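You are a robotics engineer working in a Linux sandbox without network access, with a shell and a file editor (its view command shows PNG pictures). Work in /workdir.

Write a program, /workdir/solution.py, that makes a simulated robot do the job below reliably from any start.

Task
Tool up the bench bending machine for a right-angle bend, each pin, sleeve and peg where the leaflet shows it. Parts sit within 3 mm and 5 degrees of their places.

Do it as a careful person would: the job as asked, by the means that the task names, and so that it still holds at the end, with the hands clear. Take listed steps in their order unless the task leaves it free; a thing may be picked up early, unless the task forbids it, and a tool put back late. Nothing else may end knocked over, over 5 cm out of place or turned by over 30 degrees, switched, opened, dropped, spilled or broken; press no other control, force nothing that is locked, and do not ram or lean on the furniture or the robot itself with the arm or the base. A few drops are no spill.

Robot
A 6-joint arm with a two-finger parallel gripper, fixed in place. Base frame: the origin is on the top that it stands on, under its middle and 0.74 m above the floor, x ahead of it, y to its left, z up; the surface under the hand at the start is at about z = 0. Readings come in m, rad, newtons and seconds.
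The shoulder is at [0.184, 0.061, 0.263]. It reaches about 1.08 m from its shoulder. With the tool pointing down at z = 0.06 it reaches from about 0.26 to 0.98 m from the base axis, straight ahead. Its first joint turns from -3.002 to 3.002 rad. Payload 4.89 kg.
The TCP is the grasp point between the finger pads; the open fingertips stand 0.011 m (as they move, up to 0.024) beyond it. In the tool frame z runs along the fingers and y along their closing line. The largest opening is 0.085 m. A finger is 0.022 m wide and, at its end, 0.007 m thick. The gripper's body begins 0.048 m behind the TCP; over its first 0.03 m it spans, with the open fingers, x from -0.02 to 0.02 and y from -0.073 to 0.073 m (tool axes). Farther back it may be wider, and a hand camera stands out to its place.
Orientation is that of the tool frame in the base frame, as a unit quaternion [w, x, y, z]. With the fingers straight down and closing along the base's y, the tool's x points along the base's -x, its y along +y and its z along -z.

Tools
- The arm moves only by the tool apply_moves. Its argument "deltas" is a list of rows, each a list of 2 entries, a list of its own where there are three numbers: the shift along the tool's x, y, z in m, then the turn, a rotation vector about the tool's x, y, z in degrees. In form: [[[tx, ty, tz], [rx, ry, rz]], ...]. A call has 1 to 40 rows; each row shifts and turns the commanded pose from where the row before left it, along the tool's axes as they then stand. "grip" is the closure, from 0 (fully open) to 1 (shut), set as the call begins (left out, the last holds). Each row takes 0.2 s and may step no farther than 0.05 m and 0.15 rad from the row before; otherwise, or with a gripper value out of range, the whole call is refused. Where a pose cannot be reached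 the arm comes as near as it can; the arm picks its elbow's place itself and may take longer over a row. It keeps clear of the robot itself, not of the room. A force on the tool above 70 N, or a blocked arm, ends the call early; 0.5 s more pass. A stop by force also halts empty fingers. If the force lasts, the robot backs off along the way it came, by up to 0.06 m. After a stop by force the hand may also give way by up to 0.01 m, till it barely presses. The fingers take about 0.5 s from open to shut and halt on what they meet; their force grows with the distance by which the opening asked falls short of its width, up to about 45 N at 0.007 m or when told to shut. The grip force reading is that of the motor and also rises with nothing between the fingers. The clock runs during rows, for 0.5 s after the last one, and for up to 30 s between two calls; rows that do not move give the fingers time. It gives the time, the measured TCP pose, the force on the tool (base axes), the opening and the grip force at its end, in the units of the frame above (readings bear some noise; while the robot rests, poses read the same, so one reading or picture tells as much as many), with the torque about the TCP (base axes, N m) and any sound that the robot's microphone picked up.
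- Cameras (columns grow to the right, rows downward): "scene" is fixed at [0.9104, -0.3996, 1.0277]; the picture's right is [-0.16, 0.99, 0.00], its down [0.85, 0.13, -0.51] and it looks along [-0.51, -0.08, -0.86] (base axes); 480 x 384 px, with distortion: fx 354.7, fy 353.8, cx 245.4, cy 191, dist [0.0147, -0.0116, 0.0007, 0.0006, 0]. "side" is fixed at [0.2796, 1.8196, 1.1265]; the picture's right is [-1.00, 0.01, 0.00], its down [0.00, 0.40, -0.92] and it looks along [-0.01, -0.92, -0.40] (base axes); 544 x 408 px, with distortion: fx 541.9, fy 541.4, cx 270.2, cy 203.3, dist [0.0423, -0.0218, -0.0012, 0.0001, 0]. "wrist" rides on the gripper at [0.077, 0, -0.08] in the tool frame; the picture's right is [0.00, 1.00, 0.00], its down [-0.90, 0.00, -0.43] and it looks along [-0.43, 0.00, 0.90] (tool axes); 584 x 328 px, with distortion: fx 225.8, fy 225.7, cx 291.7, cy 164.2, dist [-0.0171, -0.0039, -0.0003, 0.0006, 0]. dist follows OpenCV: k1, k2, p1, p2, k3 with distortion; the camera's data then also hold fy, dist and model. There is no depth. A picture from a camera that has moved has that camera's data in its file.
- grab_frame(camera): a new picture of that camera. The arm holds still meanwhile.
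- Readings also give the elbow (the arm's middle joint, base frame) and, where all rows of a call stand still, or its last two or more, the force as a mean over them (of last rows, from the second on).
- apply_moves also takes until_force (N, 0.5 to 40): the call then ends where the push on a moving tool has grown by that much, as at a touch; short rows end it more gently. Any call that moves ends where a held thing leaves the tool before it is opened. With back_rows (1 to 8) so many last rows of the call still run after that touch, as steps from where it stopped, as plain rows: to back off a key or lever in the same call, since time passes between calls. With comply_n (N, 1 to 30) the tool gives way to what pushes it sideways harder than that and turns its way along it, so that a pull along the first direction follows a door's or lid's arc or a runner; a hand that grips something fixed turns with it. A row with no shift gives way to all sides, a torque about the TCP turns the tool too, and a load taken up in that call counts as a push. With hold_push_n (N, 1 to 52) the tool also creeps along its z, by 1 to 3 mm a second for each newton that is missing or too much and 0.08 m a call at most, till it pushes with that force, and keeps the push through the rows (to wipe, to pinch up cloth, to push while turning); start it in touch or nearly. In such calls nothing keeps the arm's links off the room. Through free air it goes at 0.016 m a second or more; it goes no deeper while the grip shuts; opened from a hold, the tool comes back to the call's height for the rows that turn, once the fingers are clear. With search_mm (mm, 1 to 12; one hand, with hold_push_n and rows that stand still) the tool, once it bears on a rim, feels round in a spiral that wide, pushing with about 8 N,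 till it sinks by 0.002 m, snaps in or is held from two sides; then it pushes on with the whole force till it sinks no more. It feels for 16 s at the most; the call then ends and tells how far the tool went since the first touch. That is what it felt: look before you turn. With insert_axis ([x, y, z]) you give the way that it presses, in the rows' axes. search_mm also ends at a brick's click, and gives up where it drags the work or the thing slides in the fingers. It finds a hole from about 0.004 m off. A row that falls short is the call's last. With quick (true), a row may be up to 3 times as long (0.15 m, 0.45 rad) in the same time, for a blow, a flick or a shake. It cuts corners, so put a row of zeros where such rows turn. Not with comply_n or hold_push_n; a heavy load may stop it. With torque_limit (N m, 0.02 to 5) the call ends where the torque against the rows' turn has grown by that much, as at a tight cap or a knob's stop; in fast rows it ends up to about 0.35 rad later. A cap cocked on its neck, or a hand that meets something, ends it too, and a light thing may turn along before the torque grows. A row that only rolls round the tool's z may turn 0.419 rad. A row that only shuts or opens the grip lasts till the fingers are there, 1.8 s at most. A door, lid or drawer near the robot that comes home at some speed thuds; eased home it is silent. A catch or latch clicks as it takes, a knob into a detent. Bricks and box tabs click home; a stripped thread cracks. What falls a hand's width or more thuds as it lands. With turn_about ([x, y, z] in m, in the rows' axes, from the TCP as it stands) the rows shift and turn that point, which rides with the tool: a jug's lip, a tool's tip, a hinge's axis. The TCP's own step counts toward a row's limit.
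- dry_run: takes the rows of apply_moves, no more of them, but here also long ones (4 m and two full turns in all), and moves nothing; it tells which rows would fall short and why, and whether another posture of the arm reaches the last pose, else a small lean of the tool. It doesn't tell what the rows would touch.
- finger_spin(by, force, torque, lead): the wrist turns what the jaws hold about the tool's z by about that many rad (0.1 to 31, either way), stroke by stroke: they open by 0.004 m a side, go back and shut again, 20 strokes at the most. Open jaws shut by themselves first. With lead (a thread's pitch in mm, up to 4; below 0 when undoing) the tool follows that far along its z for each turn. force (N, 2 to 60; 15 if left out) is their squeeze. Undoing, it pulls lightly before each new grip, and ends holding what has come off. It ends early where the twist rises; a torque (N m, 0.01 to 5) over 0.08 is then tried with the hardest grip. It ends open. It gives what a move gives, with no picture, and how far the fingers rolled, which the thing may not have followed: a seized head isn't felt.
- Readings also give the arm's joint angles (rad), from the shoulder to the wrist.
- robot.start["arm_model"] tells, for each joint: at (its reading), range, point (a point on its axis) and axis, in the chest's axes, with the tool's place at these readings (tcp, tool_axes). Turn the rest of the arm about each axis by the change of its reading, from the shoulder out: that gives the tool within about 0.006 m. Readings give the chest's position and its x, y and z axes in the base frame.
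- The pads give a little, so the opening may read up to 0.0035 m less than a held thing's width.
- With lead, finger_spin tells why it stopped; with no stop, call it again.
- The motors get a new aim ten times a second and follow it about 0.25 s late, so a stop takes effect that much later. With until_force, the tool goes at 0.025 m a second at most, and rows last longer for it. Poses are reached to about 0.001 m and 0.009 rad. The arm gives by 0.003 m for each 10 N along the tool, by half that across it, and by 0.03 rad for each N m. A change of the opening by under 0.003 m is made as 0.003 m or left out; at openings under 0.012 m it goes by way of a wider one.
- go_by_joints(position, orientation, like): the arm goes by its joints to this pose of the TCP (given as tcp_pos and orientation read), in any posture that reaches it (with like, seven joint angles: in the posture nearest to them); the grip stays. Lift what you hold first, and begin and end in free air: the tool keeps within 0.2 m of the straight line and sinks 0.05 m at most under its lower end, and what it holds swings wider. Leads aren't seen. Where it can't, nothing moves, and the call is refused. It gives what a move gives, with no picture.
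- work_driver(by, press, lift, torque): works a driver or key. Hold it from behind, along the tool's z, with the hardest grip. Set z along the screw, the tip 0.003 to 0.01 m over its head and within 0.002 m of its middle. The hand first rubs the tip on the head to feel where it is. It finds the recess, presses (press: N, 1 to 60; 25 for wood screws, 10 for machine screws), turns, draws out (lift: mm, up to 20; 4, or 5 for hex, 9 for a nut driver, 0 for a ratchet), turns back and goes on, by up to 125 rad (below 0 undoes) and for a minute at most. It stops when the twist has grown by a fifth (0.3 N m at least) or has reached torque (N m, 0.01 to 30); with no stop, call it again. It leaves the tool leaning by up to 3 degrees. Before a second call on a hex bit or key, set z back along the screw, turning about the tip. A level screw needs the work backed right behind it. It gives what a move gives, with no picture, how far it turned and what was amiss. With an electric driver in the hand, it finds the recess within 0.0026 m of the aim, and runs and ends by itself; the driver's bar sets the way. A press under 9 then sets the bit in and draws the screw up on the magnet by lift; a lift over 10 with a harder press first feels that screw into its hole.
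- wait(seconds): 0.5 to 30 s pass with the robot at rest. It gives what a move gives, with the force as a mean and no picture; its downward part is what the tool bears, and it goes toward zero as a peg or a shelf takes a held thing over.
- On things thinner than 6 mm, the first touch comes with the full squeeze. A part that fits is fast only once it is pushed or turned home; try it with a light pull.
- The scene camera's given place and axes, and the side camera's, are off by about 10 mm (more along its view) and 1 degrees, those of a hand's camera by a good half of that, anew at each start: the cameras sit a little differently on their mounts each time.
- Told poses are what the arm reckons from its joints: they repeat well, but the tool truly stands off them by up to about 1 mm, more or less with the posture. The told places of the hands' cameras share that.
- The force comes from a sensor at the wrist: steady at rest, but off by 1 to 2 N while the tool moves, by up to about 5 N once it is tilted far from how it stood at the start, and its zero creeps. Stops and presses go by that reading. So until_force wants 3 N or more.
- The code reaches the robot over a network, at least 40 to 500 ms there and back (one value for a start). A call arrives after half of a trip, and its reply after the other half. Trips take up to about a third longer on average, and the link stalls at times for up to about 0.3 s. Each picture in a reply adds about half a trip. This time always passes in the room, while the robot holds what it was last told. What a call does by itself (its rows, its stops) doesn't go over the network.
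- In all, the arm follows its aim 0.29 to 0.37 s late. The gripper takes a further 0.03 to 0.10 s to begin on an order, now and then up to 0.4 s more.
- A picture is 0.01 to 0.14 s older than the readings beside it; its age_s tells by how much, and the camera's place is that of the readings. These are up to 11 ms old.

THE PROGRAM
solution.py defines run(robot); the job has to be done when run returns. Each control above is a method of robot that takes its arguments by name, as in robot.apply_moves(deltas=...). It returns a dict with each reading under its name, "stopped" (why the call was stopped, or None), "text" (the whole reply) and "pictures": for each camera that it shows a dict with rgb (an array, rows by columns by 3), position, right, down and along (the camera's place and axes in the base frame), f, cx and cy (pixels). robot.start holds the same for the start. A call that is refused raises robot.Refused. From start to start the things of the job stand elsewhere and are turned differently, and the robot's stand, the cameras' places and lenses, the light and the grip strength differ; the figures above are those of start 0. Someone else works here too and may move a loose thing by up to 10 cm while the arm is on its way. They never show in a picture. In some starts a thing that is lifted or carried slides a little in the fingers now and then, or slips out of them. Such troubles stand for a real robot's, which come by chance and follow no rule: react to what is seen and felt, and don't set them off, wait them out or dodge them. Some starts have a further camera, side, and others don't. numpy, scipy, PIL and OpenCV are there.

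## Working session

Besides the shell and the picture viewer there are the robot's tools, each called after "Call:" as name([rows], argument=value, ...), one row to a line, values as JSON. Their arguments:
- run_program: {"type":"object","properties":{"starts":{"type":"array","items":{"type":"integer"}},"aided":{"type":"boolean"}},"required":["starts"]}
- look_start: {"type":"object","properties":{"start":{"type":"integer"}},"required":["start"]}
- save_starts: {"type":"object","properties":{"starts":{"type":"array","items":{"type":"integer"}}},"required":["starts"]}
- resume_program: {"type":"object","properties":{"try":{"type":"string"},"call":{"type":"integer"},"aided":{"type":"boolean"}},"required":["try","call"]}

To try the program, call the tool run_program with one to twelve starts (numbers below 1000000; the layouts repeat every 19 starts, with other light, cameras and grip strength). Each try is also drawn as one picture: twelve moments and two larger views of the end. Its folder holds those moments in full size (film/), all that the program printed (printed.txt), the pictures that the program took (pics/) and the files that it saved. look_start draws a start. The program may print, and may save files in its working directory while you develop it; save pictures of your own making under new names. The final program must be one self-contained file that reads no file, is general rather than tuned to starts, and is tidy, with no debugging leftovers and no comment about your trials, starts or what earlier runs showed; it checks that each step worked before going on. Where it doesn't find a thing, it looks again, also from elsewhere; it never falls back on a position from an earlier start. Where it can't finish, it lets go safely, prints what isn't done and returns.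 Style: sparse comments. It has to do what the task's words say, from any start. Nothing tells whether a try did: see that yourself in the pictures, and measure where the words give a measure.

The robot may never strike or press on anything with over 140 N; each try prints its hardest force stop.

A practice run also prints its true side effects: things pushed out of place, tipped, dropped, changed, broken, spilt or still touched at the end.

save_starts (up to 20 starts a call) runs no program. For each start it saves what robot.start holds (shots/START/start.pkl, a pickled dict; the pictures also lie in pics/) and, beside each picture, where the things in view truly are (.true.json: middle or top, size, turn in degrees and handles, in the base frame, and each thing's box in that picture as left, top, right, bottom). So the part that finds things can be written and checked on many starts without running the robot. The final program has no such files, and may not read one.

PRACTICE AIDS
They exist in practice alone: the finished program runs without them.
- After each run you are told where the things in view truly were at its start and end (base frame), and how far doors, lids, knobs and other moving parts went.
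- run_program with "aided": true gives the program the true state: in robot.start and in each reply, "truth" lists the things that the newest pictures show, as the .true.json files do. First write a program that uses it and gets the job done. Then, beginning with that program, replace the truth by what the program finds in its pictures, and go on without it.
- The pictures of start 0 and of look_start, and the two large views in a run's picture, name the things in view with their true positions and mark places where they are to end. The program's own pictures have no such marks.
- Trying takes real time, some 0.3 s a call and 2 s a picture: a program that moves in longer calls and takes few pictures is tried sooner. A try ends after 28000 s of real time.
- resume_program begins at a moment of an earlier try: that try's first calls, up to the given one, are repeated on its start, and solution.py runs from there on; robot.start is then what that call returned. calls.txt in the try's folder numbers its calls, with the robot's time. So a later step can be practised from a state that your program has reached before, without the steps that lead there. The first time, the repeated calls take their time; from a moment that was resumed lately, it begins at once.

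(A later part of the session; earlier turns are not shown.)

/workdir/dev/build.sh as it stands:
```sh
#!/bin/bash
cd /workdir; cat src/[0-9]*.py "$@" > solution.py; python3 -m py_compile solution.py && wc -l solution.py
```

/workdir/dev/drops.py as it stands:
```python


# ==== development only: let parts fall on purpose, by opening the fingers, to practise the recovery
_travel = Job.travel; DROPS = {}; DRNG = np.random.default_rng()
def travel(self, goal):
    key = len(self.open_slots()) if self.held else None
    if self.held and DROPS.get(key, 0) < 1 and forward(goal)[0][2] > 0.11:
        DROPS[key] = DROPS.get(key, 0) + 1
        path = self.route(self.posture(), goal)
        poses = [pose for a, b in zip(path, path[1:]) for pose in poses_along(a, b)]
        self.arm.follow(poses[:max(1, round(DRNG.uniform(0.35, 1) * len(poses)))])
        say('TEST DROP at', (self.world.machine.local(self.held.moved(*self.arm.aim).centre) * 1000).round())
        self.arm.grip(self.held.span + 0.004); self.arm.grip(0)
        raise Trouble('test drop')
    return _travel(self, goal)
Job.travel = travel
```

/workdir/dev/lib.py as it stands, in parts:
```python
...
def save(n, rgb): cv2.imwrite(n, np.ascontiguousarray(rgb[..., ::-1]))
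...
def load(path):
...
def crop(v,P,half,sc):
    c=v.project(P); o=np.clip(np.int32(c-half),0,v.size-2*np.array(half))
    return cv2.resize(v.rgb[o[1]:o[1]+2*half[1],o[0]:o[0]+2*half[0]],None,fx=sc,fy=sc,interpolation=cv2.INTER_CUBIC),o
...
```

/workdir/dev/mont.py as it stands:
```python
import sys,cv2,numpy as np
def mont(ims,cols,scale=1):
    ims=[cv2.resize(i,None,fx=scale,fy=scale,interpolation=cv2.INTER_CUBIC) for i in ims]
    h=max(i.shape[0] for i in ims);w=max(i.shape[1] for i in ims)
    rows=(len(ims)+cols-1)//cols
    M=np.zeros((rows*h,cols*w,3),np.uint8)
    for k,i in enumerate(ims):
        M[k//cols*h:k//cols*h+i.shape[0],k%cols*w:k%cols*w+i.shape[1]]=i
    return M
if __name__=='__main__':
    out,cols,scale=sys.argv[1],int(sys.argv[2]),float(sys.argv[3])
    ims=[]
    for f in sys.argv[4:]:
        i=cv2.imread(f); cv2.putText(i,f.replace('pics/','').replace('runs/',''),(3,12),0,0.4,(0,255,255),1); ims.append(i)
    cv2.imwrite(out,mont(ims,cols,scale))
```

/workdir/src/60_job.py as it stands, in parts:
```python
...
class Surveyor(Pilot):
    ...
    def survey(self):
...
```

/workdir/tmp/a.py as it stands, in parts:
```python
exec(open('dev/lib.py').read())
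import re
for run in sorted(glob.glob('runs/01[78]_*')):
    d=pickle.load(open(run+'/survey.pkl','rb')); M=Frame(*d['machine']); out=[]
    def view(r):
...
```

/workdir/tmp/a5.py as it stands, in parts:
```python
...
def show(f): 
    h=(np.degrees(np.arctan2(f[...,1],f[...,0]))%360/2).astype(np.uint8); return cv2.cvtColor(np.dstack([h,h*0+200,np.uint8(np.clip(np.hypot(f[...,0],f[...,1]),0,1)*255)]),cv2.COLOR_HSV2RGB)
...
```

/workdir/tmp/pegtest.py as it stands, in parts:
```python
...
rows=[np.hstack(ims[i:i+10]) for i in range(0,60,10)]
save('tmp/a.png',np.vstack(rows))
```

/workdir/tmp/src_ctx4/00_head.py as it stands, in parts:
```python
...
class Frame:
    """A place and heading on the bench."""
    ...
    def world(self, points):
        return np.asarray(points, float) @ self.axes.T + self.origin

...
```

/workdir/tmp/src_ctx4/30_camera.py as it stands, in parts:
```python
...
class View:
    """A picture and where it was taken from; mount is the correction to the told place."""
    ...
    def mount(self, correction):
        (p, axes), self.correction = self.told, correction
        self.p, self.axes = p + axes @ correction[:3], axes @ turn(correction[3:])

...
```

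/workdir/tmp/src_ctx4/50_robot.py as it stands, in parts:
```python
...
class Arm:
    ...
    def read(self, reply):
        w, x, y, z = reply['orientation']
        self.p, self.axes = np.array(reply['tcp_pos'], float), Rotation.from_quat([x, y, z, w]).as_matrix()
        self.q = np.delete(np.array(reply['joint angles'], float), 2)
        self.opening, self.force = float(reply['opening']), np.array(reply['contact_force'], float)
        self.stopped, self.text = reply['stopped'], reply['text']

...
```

Call:
run_program(starts=[53,67,63,64,65,66,68,69,70,71,72,73])

```text
start 53: the program ran to its end; ended at 373 s after 181 calls; force stops 0; side effects: none; picture: runs/020_start53/film.png
truly, at the start (base frame, m): hardened pin middle [0.607, -0.507, 0.039], turned -99.0 degrees; large former middle [0.369, -0.159, 0.015], turned 38.0 degrees; hardened pin middle [0.556, -0.314, 0.039], turned -175.0 degrees; bright roller middle [0.036, -0.409, 0.015], turned 50.0 degrees; hardened pin middle [0.61, -0.588, 0.039], turned -141.0 degrees; stop sleeve middle [0.1, -0.269, 0.019], turned 168.0 degrees; angle peg middle [0.524, -0.621, 0.028], turned 100.0 degrees; leaflet middle [-0.108, -0.507, 0.133], turned 145.0 degrees
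truly, at the end (base frame, m): hardened pin middle [0.302, -0.378, 0.081], turned -119.0 degrees; large former middle [0.316, -0.459, 0.087], turned 9.0 degrees; hardened pin middle [0.462, -0.492, 0.081], turned 168.0 degrees; bright roller middle [0.302, -0.379, 0.087], turned 88.0 degrees; hardened pin middle [0.316, -0.459, 0.081], turned -164.0 degrees; stop sleeve middle [0.462, -0.492, 0.091], turned -116.0 degrees; angle peg middle [0.25, -0.553, 0.074], turned 80.0 degrees; pin holder middle [0.517, -0.661, 0.014], turned 126.0 degrees
cpu 43 views 39 machine F[ 316.1 -459.2] 144.7

start 67: the program ran to its end; ended at 535 s after 248 calls; force stops 0; side effects: none; picture: runs/020_start67/film.png
truly, at the start (base frame, m): hardened pin middle [0.664, 0.126, 0.039], turned 35.0 degrees; large former middle [0.49, 0.107, 0.015], turned -164.0 degrees; hardened pin middle [0.668, 0.05, 0.01], turned 5.0 degrees; bright roller middle [0.243, -0.199, 0.015], turned 118.0 degrees; hardened pin middle [0.738, -0.191, 0.039], turned 49.0 degrees; stop sleeve middle [0.11, -0.23, 0.019], turned -59.0 degrees; angle peg middle [0.708, -0.093, 0.024], turned 82.0 degrees; leaflet middle [0.119, -0.432, 0.133], turned -180.0 degrees
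truly, at the end (base frame, m): hardened pin middle [0.412, -0.078, 0.081], turned -1.0 degrees; large former middle [0.477, -0.128, 0.087], turned 161.0 degrees; hardened pin middle [0.606, -0.053, 0.081], turned -21.0 degrees; bright roller middle [0.412, -0.079, 0.087], turned 165.0 degrees; hardened pin middle [0.477, -0.128, 0.081], turned 39.0 degrees; stop sleeve middle [0.607, -0.053, 0.091], turned -50.0 degrees; angle peg middle [0.492, -0.242, 0.074], turned -102.0 degrees; pin holder middle [0.773, -0.034, 0.014], turned -172.0 degrees
cpu 60 views 59 machine F[ 477.3 -128.4] 187.5

start 63: the program ran to its end; ended at 450 s after 206 calls; force stops 0; side effects: none; picture: runs/020_start63/film.png
truly, at the start (base frame, m): hardened pin middle [0.496, -0.531, 0.039], turned -68.0 degrees; large former middle [-0.072, -0.34, 0.015], turned 10.0 degrees; hardened pin middle [0.422, -0.424, 0.039], turned 159.0 degrees; bright roller middle [0.229, -0.346, 0.015], turned -112.0 degrees; hardened pin middle [0.403, -0.776, 0.039], turned -126.0 degrees; stop sleeve middle [-0.146, -0.264, 0.019], turned 145.0 degrees; angle peg middle [0.238, -0.748, 0.03], turned 140.0 degrees
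truly, at the end (base frame, m): hardened pin middle [0.235, -0.572, 0.081], turned -88.0 degrees; large former middle [0.101, -0.508, 0.087], turned 61.0 degrees; hardened pin middle [0.101, -0.507, 0.081], turned 123.0 degrees; bright roller middle [0.105, -0.426, 0.087], turned -128.0 degrees; hardened pin middle [0.105, -0.425, 0.081], turned -153.0 degrees; stop sleeve middle [0.235, -0.572, 0.091], turned -139.0 degrees; angle peg middle [0.015, -0.583, 0.075], turned 117.0 degrees; pin holder middle [0.276, -0.743, 0.014], turned 140.0 degrees
The large former on the centre pin: it slipped out of the fingers
cpu 49 views 47 machine F[ 100.1 -507.8] 131.5

start 64: the program ran to its end; ended at 381 s after 185 calls; force stops 0; side effects: none; picture: runs/020_start64/film.png
truly, at the start (base frame, m): hardened pin middle [0.417, -0.656, 0.039], turned 60.0 degrees; large former middle [-0.148, -0.3, 0.015], turned 64.0 degrees; hardened pin middle [0.442, -0.603, 0.039], turned 14.0 degrees; bright roller middle [0.238, -0.457, 0.015], turned 31.0 degrees; hardened pin middle [0.208, -0.91, 0.039], turned -102.0 degrees; stop sleeve middle [-0.04, -0.393, 0.019], turned -10.0 degrees; angle peg middle [0.171, -0.871, 0.024], turned 163.0 degrees
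truly, at the end (base frame, m): hardened pin middle [0.081, -0.614, 0.081], turned 35.0 degrees; large former middle [0.081, -0.614, 0.087], turned 156.0 degrees; hardened pin middle [0.096, -0.533, 0.081], turned -18.0 degrees; bright roller middle [0.096, -0.533, 0.087], turned 23.0 degrees; hardened pin middle [0.207, -0.694, 0.081], turned -99.0 degrees; stop sleeve middle [0.207, -0.695, 0.091], turned 47.0 degrees; angle peg middle [-0.013, -0.68, 0.074], turned 147.0 degrees; pin holder middle [0.3, -0.833, 0.014], turned 125.0 degrees
cpu 45 views 42 machine F[  80.4 -614.5] 124.6

start 65: the program ran to its end; ended at 355 s after 178 calls; force stops 0; side effects: none; picture: runs/020_start65/film.png
truly, at the start (base frame, m): hardened pin middle [0.539, -0.465, 0.039], turned -113.0 degrees; large former middle [0.097, -0.29, 0.015], turned 150.0 degrees; hardened pin middle [0.562, -0.604, 0.043], turned 146.0 degrees; bright roller middle [-0.023, -0.24, 0.015], turned 74.0 degrees; hardened pin middle [0.665, -0.739, 0.039], turned 112.0 degrees; stop sleeve middle [0.006, -0.44, 0.019], turned -20.0 degrees; angle peg middle [0.465, -0.762, 0.024], turned -164.0 degrees
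truly, at the end (base frame, m): hardened pin middle [0.266, -0.439, 0.081], turned -136.0 degrees; large former middle [0.282, -0.519, 0.087], turned -165.0 degrees; hardened pin middle [0.43, -0.547, 0.081], turned 137.0 degrees; bright roller middle [0.266, -0.439, 0.087], turned 154.0 degrees; hardened pin middle [0.283, -0.519, 0.081], turned 84.0 degrees; stop sleeve middle [0.431, -0.547, 0.091], turned 41.0 degrees; angle peg middle [0.22, -0.614, 0.074], turned -177.0 degrees; pin holder middle [0.568, -0.642, 0.014], turned 146.0 degrees
cpu 43 views 39 machine F[ 283.2 -519.2] 146.5

start 66: the program ran to its end; ended at 410 s after 191 calls; force stops 0; side effects: none; picture: runs/020_start66/film.png
truly, at the start (base frame, m): hardened pin middle [0.583, -0.701, 0.039], turned 40.0 degrees; large former middle [-0.009, -0.323, 0.015], turned -123.0 degrees; hardened pin middle [0.48, -0.46, 0.039], turned 18.0 degrees; bright roller middle [0.282, -0.262, 0.015], turned -152.0 degrees; hardened pin middle [0.435, -0.758, 0.039], turned 110.0 degrees; stop sleeve middle [-0.129, -0.381, 0.019], turned -10.0 degrees; angle peg middle [0.501, -0.558, 0.024], turned 56.0 degrees
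truly, at the end (base frame, m): hardened pin middle [0.175, -0.424, 0.081], turned 16.0 degrees; large former middle [0.182, -0.505, 0.087], turned -77.0 degrees; hardened pin middle [0.183, -0.505, 0.081], turned -12.0 degrees; bright roller middle [0.175, -0.424, 0.087], turned -165.0 degrees; hardened pin middle [0.327, -0.548, 0.081], turned 104.0 degrees; stop sleeve middle [0.327, -0.549, 0.091], turned 45.0 degrees; angle peg middle [0.111, -0.595, 0.074], turned 21.0 degrees
cpu 44 views 45 machine F[ 183.1 -505.4] 140.6

start 68: the program ran to its end; ended at 358 s after 188 calls; force stops 0; side effects: none; picture: runs/020_start68/film.png
truly, at the start (base frame, m): hardened pin middle [0.506, -0.512, 0.039], turned -132.0 degrees; large former middle [0.067, -0.323, 0.015], turned -18.0 degrees; hardened pin middle [0.457, -0.629, 0.043], turned 154.0 degrees; bright roller middle [0.408, -0.307, 0.015], turned 158.0 degrees; hardened pin middle [0.574, -0.623, 0.039], turned -45.0 degrees; stop sleeve middle [-0.062, -0.344, 0.019], turned 139.0 degrees; angle peg middle [0.404, -0.7, 0.03], turned 49.0 degrees; leaflet middle [-0.244, -0.451, 0.133], turned 135.0 degrees
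truly, at the end (base frame, m): hardened pin middle [0.387, -0.549, 0.081], turned -139.0 degrees; large former middle [0.243, -0.506, 0.087], turned 23.0 degrees; hardened pin middle [0.236, -0.424, 0.081], turned 137.0 degrees; bright roller middle [0.236, -0.424, 0.087], turned 130.0 degrees; hardened pin middle [0.243, -0.506, 0.081], turned -65.0 degrees; stop sleeve middle [0.387, -0.55, 0.091], turned -148.0 degrees; angle peg middle [0.17, -0.594, 0.075], turned 30.0 degrees; pin holder middle [0.469, -0.664, 0.014], turned 153.0 degrees
cpu 44 views 42 machine F[ 244.  -506.5] 140.4

start 69: the program ran to its end; ended at 460 s after 208 calls; force stops 0; side effects: none; picture: runs/020_start69/film.png
truly, at the start (base frame, m): hardened pin middle [0.146, 0.76, 0.039], turned 148.0 degrees; large former middle [0.275, 0.134, 0.015], turned -14.0 degrees; hardened pin middle [0.171, 0.601, 0.039], turned 74.0 degrees; bright roller middle [0.279, -0.008, 0.015], turned -109.0 degrees; hardened pin middle [0.312, 0.719, 0.039], turned 17.0 degrees; stop sleeve middle [0.22, 0.068, 0.019], turned -178.0 degrees; angle peg middle [0.419, 0.628, 0.011], turned -171.0 degrees
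truly, at the end (base frame, m): hardened pin middle [0.247, 0.321, 0.081], turned 117.0 degrees; large former middle [0.315, 0.367, 0.087], turned 23.0 degrees; hardened pin middle [0.283, 0.513, 0.081], turned 63.0 degrees; bright roller middle [0.247, 0.321, 0.087], turned -43.0 degrees; hardened pin middle [0.315, 0.366, 0.081], turned -11.0 degrees; stop sleeve middle [0.283, 0.514, 0.091], turned -168.0 degrees; angle peg middle [0.427, 0.345, 0.074], turned -48.0 degrees
cpu 47 views 48 machine F[314.5 366.7] 259.3

start 70: the program ran to its end; ended at 423 s after 181 calls; force stops 0; side effects: none; picture: runs/020_start70/film.png
truly, at the start (base frame, m): hardened pin middle [0.458, -0.622, 0.039], turned -123.0 degrees; large former middle [0.178, -0.267, 0.015], turned 160.0 degrees; hardened pin middle [0.404, -0.509, 0.039], turned 87.0 degrees; bright roller middle [0.048, -0.309, 0.015], turned 62.0 degrees; hardened pin middle [0.48, -0.687, 0.039], turned -2.0 degrees; stop sleeve middle [-0.087, -0.412, 0.019], turned -32.0 degrees; angle peg middle [0.275, -0.788, 0.03], turned 147.0 degrees; leaflet middle [-0.299, -0.39, 0.133], turned 128.0 degrees
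truly, at the end (base frame, m): hardened pin middle [0.179, -0.456, 0.081], turned -145.0 degrees; large former middle [0.169, -0.537, 0.087], turned 163.0 degrees; hardened pin middle [0.169, -0.537, 0.081], turned 65.0 degrees; bright roller middle [0.179, -0.456, 0.087], turned 100.0 degrees; hardened pin middle [0.301, -0.61, 0.081], turned -15.0 degrees; stop sleeve middle [0.301, -0.61, 0.091], turned 33.0 degrees; angle peg middle [0.08, -0.608, 0.074], turned 133.0 degrees; pin holder middle [0.312, -0.779, 0.014], turned 147.0 degrees
cpu 44 views 39 machine F[ 169.  -537.3] 128.1

start 71: the program ran to its end; ended at 344 s after 175 calls; force stops 0; side effects: none; picture: runs/020_start71/film.png
truly, at the start (base frame, m): hardened pin middle [0.56, -0.483, 0.039], turned 139.0 degrees; large former middle [0.299, -0.221, 0.015], turned 138.0 degrees; hardened pin middle [0.511, -0.431, 0.039], turned -144.0 degrees; bright roller middle [-0.161, -0.327, 0.015], turned -143.0 degrees; hardened pin middle [0.458, -0.712, 0.043], turned 165.0 degrees; stop sleeve middle [-0.034, -0.36, 0.019], turned -165.0 degrees; angle peg middle [0.324, -0.65, 0.024], turned 165.0 degrees
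truly, at the end (base frame, m): hardened pin middle [0.17, -0.384, 0.081], turned 99.0 degrees; large former middle [0.183, -0.465, 0.087], turned 115.0 degrees; hardened pin middle [0.183, -0.465, 0.081], turned -177.0 degrees; bright roller middle [0.17, -0.384, 0.087], turned -101.0 degrees; hardened pin middle [0.328, -0.499, 0.081], turned 163.0 degrees; stop sleeve middle [0.328, -0.499, 0.091], turned -88.0 degrees; angle peg middle [0.115, -0.558, 0.074], turned 147.0 degrees
cpu 44 views 42 machine F[ 182. -465.] 144.0

start 72: the program ran to its end; ended at 444 s after 215 calls; force stops 0; side effects: none; picture: runs/020_start72/film.png
truly, at the start (base frame, m): hardened pin middle [0.607, -0.507, 0.039], turned -99.0 degrees; large former middle [0.369, -0.159, 0.015], turned 38.0 degrees; hardened pin middle [0.556, -0.314, 0.039], turned -175.0 degrees; bright roller middle [0.036, -0.409, 0.015], turned 50.0 degrees; hardened pin middle [0.611, -0.588, 0.039], turned -141.0 degrees; stop sleeve middle [0.1, -0.269, 0.019], turned 168.0 degrees; angle peg middle [0.525, -0.621, 0.028], turned 100.0 degrees
truly, at the end (base frame, m): hardened pin middle [0.316, -0.459, 0.081], turned -124.0 degrees; large former middle [0.316, -0.459, 0.087], turned 11.0 degrees; hardened pin middle [0.302, -0.378, 0.081], turned 155.0 degrees; bright roller middle [0.302, -0.378, 0.087], turned 100.0 degrees; hardened pin middle [0.462, -0.492, 0.081], turned -150.0 degrees; stop sleeve middle [0.462, -0.492, 0.091], turned -117.0 degrees; angle peg middle [0.25, -0.553, 0.074], turned 69.0 degrees; pin holder middle [0.518, -0.661, 0.014], turned 126.0 degrees
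The pin in the centre of the turntable: it slipped out of the fingers
cpu 49 views 50 machine F[ 315.9 -459.6] 144.7

start 73: the program ran to its end; ended at 485 s after 241 calls; force stops 0; side effects: none; picture: runs/020_start73/film.png
truly, at the start (base frame, m): hardened pin middle [0.547, -0.606, 0.043], turned -179.0 degrees; large former middle [0.288, -0.125, 0.015], turned 35.0 degrees; hardened pin middle [0.429, -0.352, 0.039], turned -137.0 degrees; bright roller middle [0.041, -0.247, 0.015], turned 159.0 degrees; hardened pin middle [0.587, -0.674, 0.039], turned 113.0 degrees; stop sleeve middle [-0.027, -0.29, 0.019], turned 150.0 degrees; angle peg middle [0.421, -0.587, 0.024], turned 5.0 degrees; pin holder middle [0.521, -0.634, 0.014], turned -179.0 degrees
truly, at the end (base frame, m): 
The pin front right in the turntable: it slipped out of the fingers
The stop sleeve on the pin in the left rail: stopped on the way: stopped in row 9: the held thing left the tool
cpu 54 views 55 machine F[ 232.6 -423.6] 147.1
```

View /workdir/runs/020_start73/film.png

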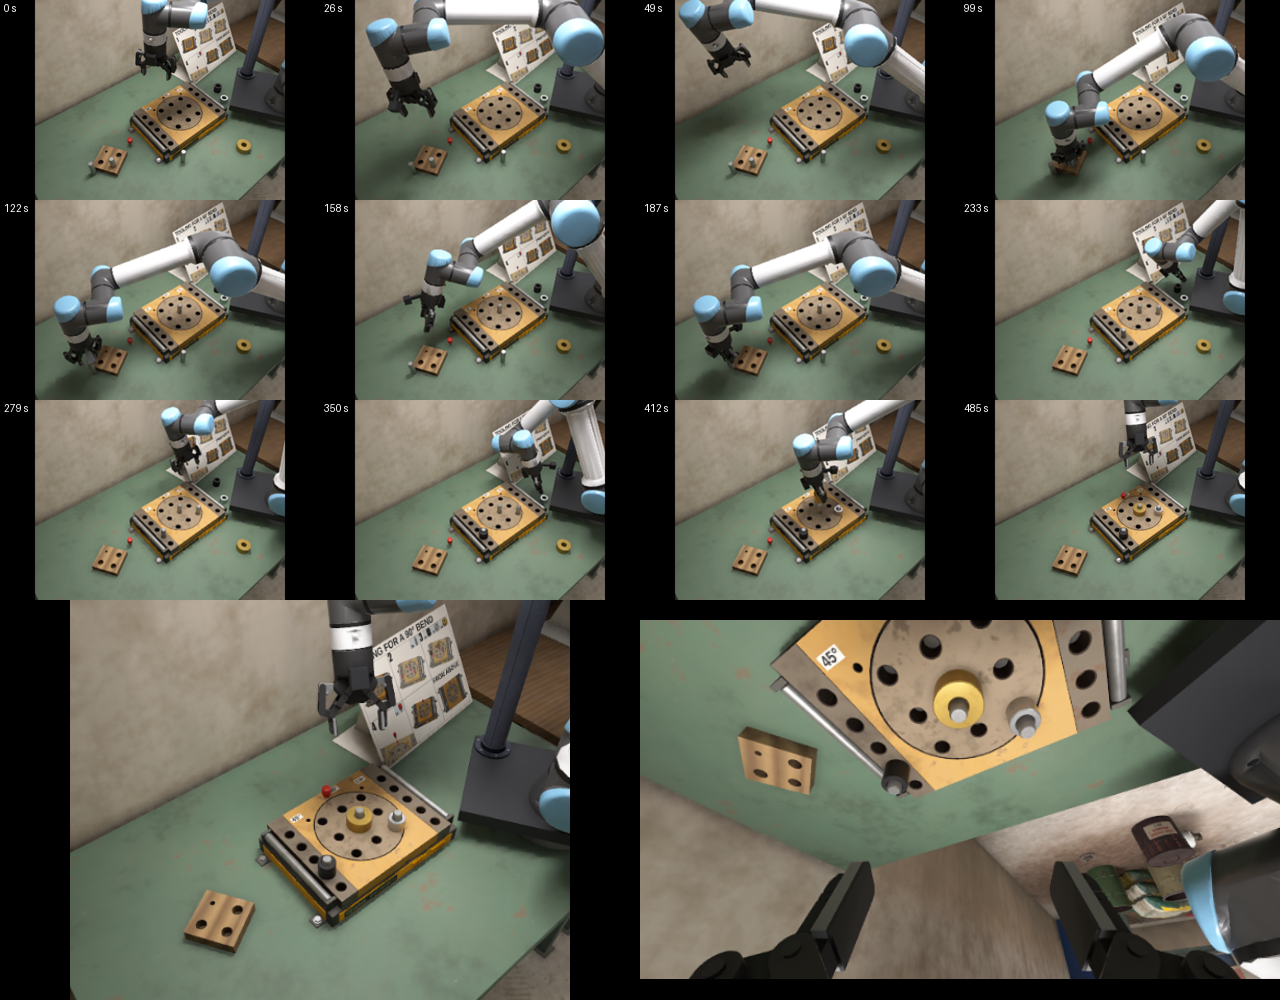

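```bash
cd /workdir && ls runs/020_start73 runs/020_start73/film; for s in 63 68 70; do grep -h "press_home\|press(48" runs/020_start$s/log.txt | cut -c1-170; done; tail -12 runs/020_start73/log.txt | cut -c1-150
```

```text
runs/020_start73:
calls.txt
film
film.png
log.txt
pics
printed.txt
solution.py
survey.pkl

runs/020_start73/film:
00_0s.png
01_26s.png
02_49s.png
03_99s.png
04_122s.png
05_158s.png
06_187s.png
07_233s.png
08_279s.png
09_350s.png
10_412s.png
11_485s.png
 641   press(48) -> None p[  17.6 -587.3  123.1] f[ 1. 13. 49.] 
 643  press_home(le peg@[  14.6 -583.3   74. ] ax[-0. -0.  1.]) -> -0.0007678 p[  17.5 -586.3  143.4] o0.0000
 511   press(48) -> None p[ 171.2 -593.9  123.3] f[ 0. 14. 46.] 
 512  press_home(le peg@[ 171.2 -594.3   74. ] ax[0. 0. 1.]) -> 0.0009727 p[ 171.3 -594.2  143.9] o0.0000
 574   press(48) -> None p[  79.3 -607.6  121.7] f[ 2. 15. 48.] 
 578  press_home(le peg@[  79.3 -607.6   74. ] ax[ 0. -0.  1.]) -> -0.0006273 p[  79.  -607.9  142.1] o0.0000
 658   press(48) -> None p[ 170.5 -520.   122.1] f[ 0. 13. 47.] 
 659  press_home(le peg@[ 170.8 -519.4   74. ] ax[-0.  0.  1.]) -> -0.0002273 p[ 170.4 -519.3  144.2] o0.0000
 659  verify(le peg@[ 170.8 -519.4   74. ] ax[-0.  0.  1.])
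 660   merit verify 0.68 le peg@[ 169.5 -520.2   72.5] ax[0. 0. 1.]
 660 inspect()
 672  look_at(arr(4, 3), [0.2, 0.3], 3) -> [v52, v53, v54] p[ 201.8 -443.4  220.2] o0.0852
 673  merit inspect 0.37 sleeve@[ 380.8 -450.5   90.2] ax[0. 0. 1.]
 673  merit inspect 0.42 roller@[ 214.6 -343.2   86.3] ax[0. 0. 1.]
 673  merit inspect 0.42 former@[ 232.3 -423.1   87.4] ax[0. 0. 1.]
 674  merit inspect 0.63 le peg@[ 170.6 -520.    74.6] ax[0. 0. 1.]
 678 rise(0.1) -> None p[ 201.8 -442.9  320.3] o0.0852
 678 PRINT cpu 54 views 55 machine F[ 232.6 -423.6] 147.1
```

```bash
cd /workdir && sed -i 's/DRNG.uniform(0.35, 1)/DRNG.uniform(0.05, 0.85)/' dev/drops.py && dev/build.sh dev/trace.py dev/drops.py
```

```text
1923 solution.py
```

Call:
run_program(starts=[10,29,15,12,4,2], aided=true)

```text
start 10: the program ran to its end; ended at 1247 s after 485 calls; force stops 0; side effects: none; picture: runs/021_start10/film.png
truly, at the start (base frame, m): hardened pin middle [0.664, 0.126, 0.039], turned 35.0 degrees; large former middle [0.49, 0.107, 0.015], turned -164.0 degrees; hardened pin middle [0.668, 0.05, 0.01], turned 5.0 degrees; bright roller middle [0.243, -0.199, 0.015], turned 118.0 degrees; hardened pin middle [0.738, -0.191, 0.039], turned 49.0 degrees; stop sleeve middle [0.11, -0.23, 0.019], turned -59.0 degrees; angle peg middle [0.708, -0.093, 0.024], turned 82.0 degrees; pin holder middle [0.773, -0.034, 0.014], turned -172.0 degrees
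truly, at the end (base frame, m): hardened pin middle [0.412, -0.079, 0.081], turned -128.0 degrees; large former middle [0.478, -0.128, 0.087], turned 165.0 degrees; hardened pin middle [0.607, -0.053, 0.081], turned -24.0 degrees; bright roller middle [0.412, -0.079, 0.087], turned 95.0 degrees; hardened pin middle [0.477, -0.128, 0.081], turned 58.0 degrees; stop sleeve middle [0.606, -0.053, 0.091], turned 25.0 degrees; angle peg middle [0.493, -0.241, 0.075], turned 101.0 degrees; pin holder middle [0.773, -0.034, 0.014], turned -172.0 degrees
The angle peg in the 90 degree hole: it would not go in
cpu 99 views 111 machine F[ 477.3 -128.3] 187.5

start 29: the program ran to its end; ended at 2453 s after 989 calls; force stops 0; side effects: bb pin2 on the floor; picture: runs/021_start29/film.png
truly, at the start (base frame, m): hardened pin middle [0.664, 0.126, 0.039], turned 35.0 degrees; large former middle [0.49, 0.107, 0.015], turned -164.0 degrees; hardened pin middle [0.668, 0.05, 0.01], turned 5.0 degrees; bright roller middle [0.243, -0.199, 0.015], turned 118.0 degrees; hardened pin middle [0.738, -0.191, 0.039], turned 49.0 degrees; stop sleeve middle [0.11, -0.23, 0.019], turned -59.0 degrees; leaflet middle [0.119, -0.432, 0.133], turned -180.0 degrees
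truly, at the end (base frame, m): hardened pin middle [0.477, -0.129, 0.081], turned 2.0 degrees; large former middle [0.477, -0.129, 0.087], turned -113.0 degrees; hardened pin middle [0.381, 0.199, -0.73], turned 144.0 degrees; bright roller middle [0.411, -0.079, 0.087], turned 164.0 degrees; hardened pin middle [0.412, -0.079, 0.081], turned -161.0 degrees; stop sleeve middle [0.11, -0.23, 0.019], turned -59.0 degrees; angle peg middle [0.492, -0.241, 0.074], turned 39.0 degrees
The pin front right in the turntable: it slipped out of the fingers
The pin front right in the turntable: the fingers missed
The pin in the left rail: it cannot be taken
The pin in the left rail: it was not found
The large former on the centre pin: stopped on the way: stopped in row 8: the held thing left the tool
The angle peg in the 90 degree hole: it cannot be taken
Not done: pin in the left rail
Not done: stop sleeve on the pin in the left rail
cpu 404 views 373 machine F[ 476.5 -128.4] 187.6

start 15: the program ran to its end; ended at 1050 s after 498 calls; force stops 0; side effects: none; picture: runs/021_start15/film.png
truly, at the start (base frame, m): hardened pin middle [0.607, -0.507, 0.039], turned -99.0 degrees; large former middle [0.369, -0.159, 0.015], turned 38.0 degrees; hardened pin middle [0.556, -0.314, 0.039], turned -175.0 degrees; bright roller middle [0.036, -0.409, 0.015], turned 50.0 degrees; hardened pin middle [0.61, -0.588, 0.039], turned -141.0 degrees; stop sleeve middle [0.1, -0.269, 0.019], turned 168.0 degrees; angle peg middle [0.524, -0.621, 0.028], turned 100.0 degrees; leaflet middle [-0.108, -0.507, 0.133], turned 145.0 degrees
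truly, at the end (base frame, m): 
The pin in the left rail: something is in the way of the fingers
cpu 121 views 120 machine F[ 316.  -459.2] 144.7

start 12: the program ran to its end; ended at 2001 s after 914 calls; force stops 0; side effects: bb roller was dropped, not set down; bb stop was dropped, not set down; picture: runs/021_start12/film.png
truly, at the start (base frame, m): hardened pin middle [0.146, 0.76, 0.039], turned 148.0 degrees; large former middle [0.275, 0.134, 0.015], turned -14.0 degrees; hardened pin middle [0.171, 0.601, 0.039], turned 74.0 degrees; bright roller middle [0.279, -0.008, 0.015], turned -109.0 degrees; hardened pin middle [0.312, 0.719, 0.039], turned 17.0 degrees; stop sleeve middle [0.22, 0.068, 0.019], turned -178.0 degrees; angle peg middle [0.418, 0.628, 0.011], turned -171.0 degrees
truly, at the end (base frame, m): hardened pin middle [0.283, 0.513, 0.081], turned -42.0 degrees; large former middle [0.315, 0.367, 0.087], turned 27.0 degrees; hardened pin middle [0.315, 0.367, 0.081], turned 43.0 degrees; bright roller middle [0.246, 0.32, 0.087], turned -25.0 degrees; hardened pin middle [0.247, 0.32, 0.081], turned 41.0 degrees; stop sleeve middle [0.283, 0.513, 0.091], turned 114.0 degrees; angle peg middle [0.427, 0.346, 0.074], turned 143.0 degrees
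The pin front right in the turntable: stopped on the way: stopped in row 11: the held thing left the tool
The pin in the left rail: the fingers missed
The bright roller on the front right pin: it was not found
The angle peg in the 90 degree hole: stopped on the way: stopped in row 20: the held thing left the tool
cpu 266 views 289 machine F[313.6 366.3] 259.3

start 4: the program ran to its end; ended at 1826 s after 828 calls; force stops 0; side effects: bb roller on the floor; picture: runs/021_start4/film.png
truly, at the start (base frame, m): hardened pin middle [0.522, -0.615, 0.039], turned 104.0 degrees; large former middle [0.009, -0.285, 0.015], turned -67.0 degrees; hardened pin middle [0.406, -0.697, 0.043], turned 131.0 degrees; bright roller middle [0.197, -0.271, 0.015], turned -96.0 degrees; hardened pin middle [0.503, -0.682, 0.039], turned -118.0 degrees; stop sleeve middle [0.001, -0.394, 0.019], turned -143.0 degrees; angle peg middle [0.306, -0.685, 0.024], turned -180.0 degrees
truly, at the end (base frame, m): hardened pin middle [0.192, -0.509, 0.081], turned 78.0 degrees; large former middle [0.191, -0.51, 0.087], turned 10.0 degrees; hardened pin middle [0.33, -0.566, 0.081], turned 169.0 degrees; bright roller middle [-0.27, 3.343, -0.721], turned -101.0 degrees; hardened pin middle [0.191, -0.428, 0.081], turned -147.0 degrees; stop sleeve middle [0.33, -0.567, 0.091], turned -145.0 degrees; angle peg middle [0.111, -0.591, 0.074], turned -176.0 degrees; pin holder middle [0.409, -0.742, 0.014], turned 131.0 degrees
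The pin in the left rail: stopped on the way: stopped in row 6: the held thing left the tool
The pin in the left rail: it slipped out of the fingers
The bright roller on the front right pin: it was not found
The angle peg in the 90 degree hole: it slipped out of the fingers
Not done: bright roller on the front right pin
cpu 215 views 272 machine F[ 191.4 -509.7] 135.0

start 2: the program ran to its end; ended at 1612 s after 695 calls; force stops 0; side effects: bb roller on the floor; picture: runs/021_start2/film.png
truly, at the start (base frame, m): hardened pin middle [0.737, -0.611, 0.039], turned 162.0 degrees; large former middle [-0.031, -0.365, 0.015], turned 155.0 degrees; hardened pin middle [0.576, -0.491, 0.039], turned 1.0 degrees; bright roller middle [0.406, -0.279, 0.015], turned -57.0 degrees; hardened pin middle [0.533, -0.712, 0.043], turned 147.0 degrees; stop sleeve middle [0.109, -0.424, 0.019], turned -55.0 degrees; angle peg middle [0.49, -0.684, 0.03], turned 147.0 degrees
truly, at the end (base frame, m): 
The bright roller on the front right pin: it was not found
The large former on the centre pin: it slipped out of the fingers
Not done: bright roller on the front right pin
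cpu 200 views 239 machine F[ 309.2 -513.6] 149.7
```

```bash
cd /workdir && for s in 10 29 15 12 4 2; do echo "== $s"; grep -h "TEST DROP\|TRUTH\|PRINT" runs/021_start$s/log.txt | grep -v "test drop" | sed 's/  */ /g; s/TRUTH //; s/; the commanded.*//; s/PRINT The //' | cut -d' ' -f3- | cut -c1-90 | awk '{printf "%s%s", ($0 ~ /DROP/ ? "\n" : " | "), $0}' | cut -c1-900; echo; done
```

```text
== 10
 | found err 2.2 angle peg local [-233. -5. 24.] tilt 180 v14
TEST DROP at [-72. 17. 159.] | found err 0.8 pin local [-76. 14. 111.] tilt 0 v25
TEST DROP at [-219. -228. 85.] | found err 0.6 pin local [-230. -282. 10.] tilt 90 v36
TEST DROP at [-139. -82. 155.] | found err 0.4 pin local [-255. -351. 10.] tilt 90 v47
TEST DROP at [353. 112. 75.] | found err 0.5 stop sleeve local [331. 144. 19.] tilt 0 v58
TEST DROP at [132. 24. 164.] | found err 0.5 bright roller local [109. 44. 91.] tilt 90 v69
TEST DROP at [ -49. -218. 101.] | found err 1.1 large former local [ -53. -181. 15.] tilt 0 v80 | peg in the 90 degree hole: it would not go in
DROP at [-44. 75. 144.] | err 0.6 angle peg local [-131. 1. 83.] tilt 90 v98 | err 1.0 angle peg local [ -1. 114. 75.] tilt 2 v107 | cpu 99 views 111 machine F[ 477.3 -128.3] 187.5

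== 29
 | found err 4.1 angle peg local [-234. -5. 24.] tilt 180 v14
TEST DROP at [-128. 59. 184.] | rejected err 321.2 pin local [-213. -152. 10.] tilt 90 v25 | found err 0.7 pin local [-417. 226. 10.] tilt 90 v33 | pin front right in the turntable: it slipped out of the fingers | found err 0.9 pin local [-416. 225. 10.] tilt 90 v44 | rejected err 0.6 pin local [-416. 225. 10.] tilt 90 v48 | pin front right in the turntable: the fingers missed | found err 0.8 pin local [-318. 198. 10.] tilt 90 v55
TEST DROP at [ 6. 39. 181.] | found err 0.6 pin local [-72. -56. 82.] tilt 90 v63
TEST DROP at [-215. -38. 211.] | pin in the left rail: it cannot be taken | pin in the left rail: it cannot be taken | in the left rail: it was not found | in the left rail: it was not found | err 0.7 bright roller local [ 58. -58. 87.] tilt 0 v189
DROP at [ -52. -156. 124.] | err 1.3 large former local [ -64. -169. 15.] tilt 180 v197 | err 75.5 pin local [ 57. -57. 81.] tilt 180 v200 | err 260.3 pin local [-0. 1. 81.] tilt 0 v208 | former on the centre pin: stopped on the way: stopped in row 8: the held thing left the to | err 1.0 large former local [ -76. -248. 15.] tilt 0 v225 | err 153.4 pin local [-0. 1. 81.] tilt 0 v228 | err 152.0 pin local [ 57. -57. 81.] tilt 180 v236 | err 0.9 angle peg local [-533. 350. 11.] tilt 90 v251 | peg in the 90 degree hole: it cannot be taken | err 0.6 angle peg local [-81. 281. 11.] tilt 90 v257
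DROP at [-85. -53. 171.] | err 1.7 angle peg local [-50. -67. 80.] tilt 103 v265 | err 136.9 pin local [-0. 1. 81.] tilt 0 v268 | err 214.7 pin local [-0. 1. 81.] tilt 0 v285 | err 0.3 angle peg local [-221. -237. 11.] tilt 90 v291 | err 0.2 angle peg local [ -1. 114. 74.] tilt 0 v297 | in the left rail: it was not found | err 213.9 pin local [ 57. -57. 81.] tilt 180 v307 | err 213.7 pin local [-0. 1. 81.] tilt 0 v315 | in the left rail: it was not found | err 127.6 pin local [ 57. -57. 81.] tilt 180 v331 | err 172.1 pin local [-0. 1. 81.] tilt 0 v339 | err 211.7 pin local [-0. 1. 81.] tilt 0 v351 | in the left rail: it was not found | Not done: pin in the left rail | Not done: stop sleeve on the pin in the left rail | cpu 404 views 373 machine F[ 476.5 -128.4] 187.6

== 15

TEST DROP at [-55. 11. 155.] | found err 0.4 pin local [-83. -18. 82.] tilt 90 v22
TEST DROP at [ 45. -68. 151.] | found err 1.0 pin local [ -52. -118. 82.] tilt 90 v36 | found err 0.4 pin local [-140. -238. 10.] tilt 90 v46 | pin in the left rail: something is in the way of the fingers
TEST DROP at [-222. -117. 173.] | found err 0.5 pin local [-428. -44. 10.] tilt 90 v54
TEST DROP at [270. -10. 106.] | found err 0.4 stop sleeve local [258. 89. 19.] tilt 180 v65
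TEST DROP at [164. 95. 133.]
TEST DROP at [ 82. -230. 113.]
DROP at [-242. 54. 129.] | cpu 121 views 120 machine F[ 316. -459.2] 144.7

== 12
 | found err 1.1 pin local [-346. -67. 39.] tilt 0 v14 | rejected err 110.9 pin local [-204. -184. 39.] tilt 0 v25 | found err 0.8 pin local [-204. -184. 39.] tilt 0 v33 | found err 0.9 pin local [-204. -184. 39.] tilt 0 v41 | found err 0.6 pin local [-204. -184. 39.] tilt 0 v49
TEST DROP at [-236. -56. 196.] | found err 1.4 angle peg local [-270. 35. 11.] tilt 90 v57 | found err 1.1 pin local [-332. -53. 10.] tilt 90 v60 | found err 1.1 pin local [-1. 0. 81.] tilt 0 v66
TEST DROP at [-109. -21. 167.] | found err 1.3 pin local [ -98. -125. 82.] tilt 90 v74 | pin front right in the turntable: stopped on the way: stopped in row 11: the held thing le | found err 1.3 pin local [-196. -223. 10.] tilt 90 v82
TEST DROP at [-111. 67. 146.] | rejected err 127.2 pin local [-84. 13. 82.] tilt 90 v93 | found err 1.5 pin local [-84. 13. 82.] tilt 90 v101 | rejected err 1.1 pin local [-84. 13. 82.] tilt 90 v105 | pin in the left rail: the fingers missed | found err 0.7 pin local [-74. -76. 82.] tilt 90 v112
TEST DROP at [190. 50. 146.] | err 1.1 stop sleeve local [358. 101. 19.] tilt 90 v126 | err 1.1 stop sleeve local [358. 101. 19.] tilt 90 v132
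DROP at [215. 55. 139.] | err 1.3 bright roller local [307. 143. 19.] tilt 90 v143 | err 1.3 bright roller local [-81. 241. 18.] tilt 90 v154 | err 1.2 bright roller local [-81. 241. 18.] tilt 90 v162 | err 0.9 bright roller local [-81. 241. 18.] tilt 90 v170 | err 1.4 bright roller local [-81. 241. 18.] tilt 90 v178 | err 1.3 bright roller local [-81. 241. 18.] tilt 90 v186 | err 1.0 bright roller local [-81. 241. 18.] tilt 90 v194 | err 1.7 bright roller local [-81. 241. 18.] tilt 90 v202 | err 2.0 bright roller local [-81. 241. 18.] tilt 90 v210 | roller on the front right pin: it was not found | err 1.2 bright roller local [-81. 241. 18.] tilt 90 v238 | err 0.8 bright roller local [-81. 241. 18.] tilt 90 v246
DROP at [ 82. 35. 159.] | err 0.9 large former local [82. 36. 87.] tilt 0 v257 | err 0.7 angle peg local [-116. 236. 11.] tilt 90 v266
DROP at [-125. 239. 115.] | err 1.1 angle peg local [-252. 125. 11.] tilt 90 v274 | peg in the 90 degree hole: stopped on the way: stopped in row 20: the held thing left the  | err 1.1 angle peg local [ 4. 229. 11.] tilt 90 v282 | cpu 266 views 289 machine F[313.6 366.3] 259.3

== 4
 | found err 2.2 angle peg local [-205. 43. 24.] tilt 180 v14
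TEST DROP at [-310. -95. 124.] | found err 0.6 pin local [-360. -85. 10.] tilt 90 v25
TEST DROP at [-118. 36. 195.] | found err 0.5 pin local [-215. -52. 10.] tilt 90 v36 | found err 0.2 pin local [ 58. -58. 81.] tilt 180 v42
TEST DROP at [-131. -87. 174.] | found err 0.5 pin local [-163. -337. 10.] tilt 90 v50 | pin in the left rail: stopped on the way: stopped in row 6: the held thing left the tool | found err 0.4 pin local [-124. -176. 10.] tilt 90 v58 | pin in the left rail: it slipped out of the fingers | found err 0.3 pin local [-116. -173. 10.] tilt 90 v66
TEST DROP at [-73. 5. 168.] | found err 0.2 stop sleeve local [-104. 22. 91.] tilt 90 v77
TEST DROP at [ 89. -90. 168.] | rejected err 3904.6 bright roller local [ 3049. -2399. -721.] tilt 90 v88 | bright roller on the front right pin: it was not found | err 3429.6 bright roller local [ 3049. -2399. -721.] tilt 90 v122 | roller on the front right pin: it was not found | err 3430.3 bright roller local [ 3049. -2399. -721.] tilt 90 v140 | err 0.5 large former local [ 0. 1. 87.] tilt 0 v146 | err 0.4 angle peg local [-203. -242. 11.] tilt 90 v152 | peg in the 90 degree hole: it slipped out of the fingers | err 0.5 angle peg local [-194. -248. 11.] tilt 90 v160 | err 4009.9 bright roller local [ 3049. -2399. -721.] tilt 90 v168
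DROP at [-215. -102. 147.] | err 0.3 angle peg local [-320. 156. 11.] tilt 90 v185 | err 4030.5 bright roller local [ 3049. -2399. -721.] tilt 90 v193 | err 0.9 angle peg local [-219. -244. 11.] tilt 90 v208 | roller on the front right pin: it was not found | roller on the front right pin: it was not found | roller on the front right pin: it was not found | Not done: bright roller on the front right pin | cpu 215 views 272 machine F[ 191.4 -509.7] 135.0

== 2

TEST DROP at [-401. -100. 117.] | found err 0.6 pin local [-485. -71. 10.] tilt 90 v22
TEST DROP at [-114. -52. 160.] | found err 0.3 pin local [-119. -47. 111.] tilt 0 v33
TEST DROP at [-419. 4. 148.] | found err 0.4 pin local [-314. -69. 10.] tilt 90 v44
TEST DROP at [123. 86. 161.]
TEST DROP at [ 31. -149. 143.] | bright roller on the front right pin: it was not found | bright roller on the front right pin: it was not found | former on the centre pin: it slipped out of the fingers
DROP at [-212. 80. 125.] | roller on the front right pin: it was not found | roller on the front right pin: it was not found | roller on the front right pin: it was not found | Not done: bright roller on the front right pin | cpu 200 views 239 machine F[ 309.2 -513.6] 149.7
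```

```bash
cd /workdir && export OMP_NUM_THREADS=1 OPENBLAS_NUM_THREADS=1 && sed 's/  */ /g' runs/021_start12/log.txt | grep -v "^ *[0-9]* rise\|believed" | cut -c1-165 | sed -n '14,42p'; echo ...; sed 's/  */ /g' runs/021_start12/log.txt | grep -A14 "v141, v142" | cut -c1-165;  sed 's/  */ /g' runs/021_start12/log.txt | grep -A9 "v160, v161" | cut -c1-165; cat > dev/show.py <<'E'
exec(open('dev/lib.py').read())
# usage: show.py run:first:count:kindname:x,y,z(local mm) ...
ims=[]; C={}
for a in sys.argv[1:]:
    run,first,n,loc=a.split(':'); run=glob.glob('runs/'+run.replace('/','_start'))[0]
    d=C.get(run) or pickle.load(open(run+'/survey.pkl','rb')); C={run:d}; M=Frame(*d['machine'])
    for r in d['rec'][int(first):int(first)+int(n)]:
        v=View(dict(r['picture'],rgb=cv2.imdecode(r['picture']['rgb'],1))); v.mount(d['mount'])
        ims.append(crop(v,M.world(np.array(loc.split(','),float)/1000),(55,55),2)[0])
while len(ims)%7: ims.append(0*ims[0])
save('tmp/a.png',np.vstack([np.hstack(ims[i:i+7]) for i in range(0,len(ims),7)]))
E
python3 dev/show.py 021/12:31:4:-204,-184,39 021/12:160:3:-81,241,18 021/12:102:4:-84,13,82 021/29:45:3:-416,225,10
```

```text
 121 look_at(arr(4, 3), [0.17, 0.27], 3, pin@[310.8 718.7 39. ] ax[ 0. -0. 1.]) -> [v12, v13, v14] p[323.6 709.7 153.6] o0.0852
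 123 seek(pin, True, [0.311 0.719 0.039], 0.05) -> [0.3003, pin@[310.9 718.8 39. ] ax[ 0. -0. 1.]] 
 123 examine -> pin@[310.9 718.8 39. ] ax[ 0. -0. 1.] 
 123 TRUTH found err 1.1 pin local [-346. -67. 39.] tilt 0 v14
 138 look_at(arr(22, 3), [0.17, 0.25], 3) -> [v15, v16, v17] p[393.4 395.9 154.1] o0.0852
 138 search([0.314 0.366 0. ], [0.75, 0.75])
 138 advance(pin in the centre of the turntable, 0)
 138 approach(pin@[144.5 758.5 39. ] ax[0. 0. 1.], cost 0.0 lean 0 )
 143 merit misses 0.09 pin@[170.3 600.5 39. ] ax[0. 0. 1.]
 143 merit misses 0.20 pin@[144.8 758.8 39. ] ax[0. 0. 1.]
 143 merit misses 0.15 pin@[310. 719.5 39. ] ax[0. 0. 1.]
 143 forget_moved([v18]) -> [pin@[170.6 599.8 39. ] ax[ 0. -0. 1.]] p[144.2 759.5 119.1] o0.0432
 143 search([0.144 0.759 0.119])
 158 look_at(arr(113, 3), [0.25, 0.35], 4, arr(113,)) -> [v19, v20, v21, v22] p[103.6 660.3 191.1] o0.0852
 159 holder() -> [0.5279, F[422.9 706. ] 97.7] 
 160 forget_moved([v19, v20, v21, v22]) -> [] p[103.6 660.3 191.1] o0.0852
 160 seek(pin, False, [0.144 0.759 0.119], 0.32, []) -> [0.1303, pin@[434.6 637.2 7.4] ax[ 0.41 0.91 -0.08]] 
 162 seek(pin, True, [0.144 0.759 0.119], 0.32, []) -> [0.1806, pin@[258.7 548.4 81.8] ax[ 0.97 -0.24 0. ]] 
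 162 examine(pin@[258.7 548.4 81.8] ax[ 0.97 -0.24 0. ])
 175 look_at(arr(4, 3), [0.17, 0.27], 3, pin@[258.7 548.4 81.8] ax[ 0.97 -0.24 0. ]) -> [v23, v24, v25] p[220.6 577.4 167.7] o0.0852
 176 seek(pin, True, [0.259 0.548 0.082], 0.05) -> [0.1366, pin@[306.2 568.7 9.8] ax[-0.98 0.21 0. ]] 
 176 TRUTH rejected err 110.9 pin local [-204. -184. 39.] tilt 0 v25
 198 look_at(arr(116, 3), [0.36, 0.5], 5, arr(116,)) -> [v26, v27, v28, v29, v30] p[305.1 819.7 283.2] o0.0852
 199 holder() -> [0.5887, F[422.9 705.3] 97.5] 
 201 forget_moved([v26, v27, v28, v29, v30]) -> [] p[305.1 819.7 283.2] o0.0852
 202 seek(pin, False, [0.144 0.759 0.119], 0.5, [pin@[258.7 548.4 81.8] ax[ 0.97 -0.24 0. ]]) -> [0.3284, pin@[170.7 600.2 39. ] ax[0. 0. 1.]] 
 202 examine(pin@[170.7 600.2 39. ] ax[0. 0. 1.])
 217 look_at(arr(4, 3), [0.17, 0.27], 3, pin@[170.7 600.2 39. ] ax[0. 0. 1.]) -> [v31, v32, v33] p[183.4 607.4 142.3] o0.0852
 217 seek(pin, True, [0.171 0.6 0.039], 0.05) -> [0.2766, pin@[170.7 600.3 39. ] ax[0. 0. 1.]] 
...
1179 look_at(arr(4, 3), [0.17, 0.27], 3, roller@[396.5 38.7 19. ] ax[0.89 0.47 0. ]) -> [v141, v142, v143] p[394.2 65.5 142.3] o0.0848
1181 seek(bright roller, True, [0.397 0.039 0.019], 0.05) -> [0.2562, roller@[396.1 38.6 19. ] ax[0.9 0.44 0. ]] 
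1181 examine -> roller@[395.8 38.5 19. ] ax[0.91 0.42 0. ] 
1181 TRUTH found err 1.3 bright roller local [307. 143. 19.] tilt 90 v143
1181 advance(bright roller on the front right pin, 1)
1190 approach(roller@[395.8 38.5 19. ] ax[0.91 0.42 0. ], cost -1.7 lean 8 )
1205 merit misses 0.13 roller@[395.4 37.7 19. ] ax[0.91 0.42 0. ]
1205 forget_moved([v144]) -> [] p[396.1 39.3 121. ] o0.0449
1205 approach -> roller@[395.4 37.8 19. ] ax[0.9 0.43 0. ] 
1222 pick(roller@[395.4 37.8 19. ] ax[0.9 0.43 0. ], cost -1.7 lean 8 ) -> None p[395.4 38.8 120.8] o0.0364
1222 put(roller@[564.3 400.5 19. ] ax[0.34 0.94 0. ], cost 0.1 lean 8 , 0)
1229 believed roller@[-15.1 0. 8.5] ax[-0.99 0. -0.15] o0.0364
1230 merit in_hand 0.19 roller@[566.1 400.7 59.6] ax[0.35 0.94 0.01]
1230 merit in_hand 0.18 roller@[566. 400.5 59.8] ax[0.35 0.94 0.01]
1230 merit in_hand 0.22 roller@[566.4 401.5 58.6] ax[0.35 0.94 0.01]
1315 look_at(arr(4, 3), [0.17, 0.27], 3, roller@[564.4 400.1 19. ] ax[0.34 0.94 0. ]) -> [v160, v161, v162] p[567.3 405.1 116.5] o0.0852
1316 seek(bright roller, True, [0.564 0.4 0.019], 0.05) -> [0.2385, roller@[564.5 400.3 17.2] ax[ 0.34 0.94 -0.01]] 
1316 examine -> roller@[564.5 400.3 17.2] ax[ 0.33 0.94 -0.01] 
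1316 TRUTH found err 1.2 bright roller local [-81. 241. 18.] tilt 90 v162
1316 advance(bright roller on the front right pin, 1)
1316 approach(roller@[564.5 400.3 17.2] ax[ 0.33 0.94 -0.01], cost 1.4 lean -37 )
1325 merit misses 0.07 roller@[564.3 400.5 17.2] ax[ 0.33 0.94 -0.01]
1325 forget_moved([v163]) -> [roller@[564.5 400.3 17.2] ax[ 0.33 0.94 -0.01]] p[567.9 405.5 111.9] o0.0621
1325 search([0.568 0.406 0.112])
1341 look_at(arr(112, 3), [0.25, 0.35], 4, arr(112,)) -> [v164, v165, v166, v167] p[507.9 346.7 195.4] o0.0852
```

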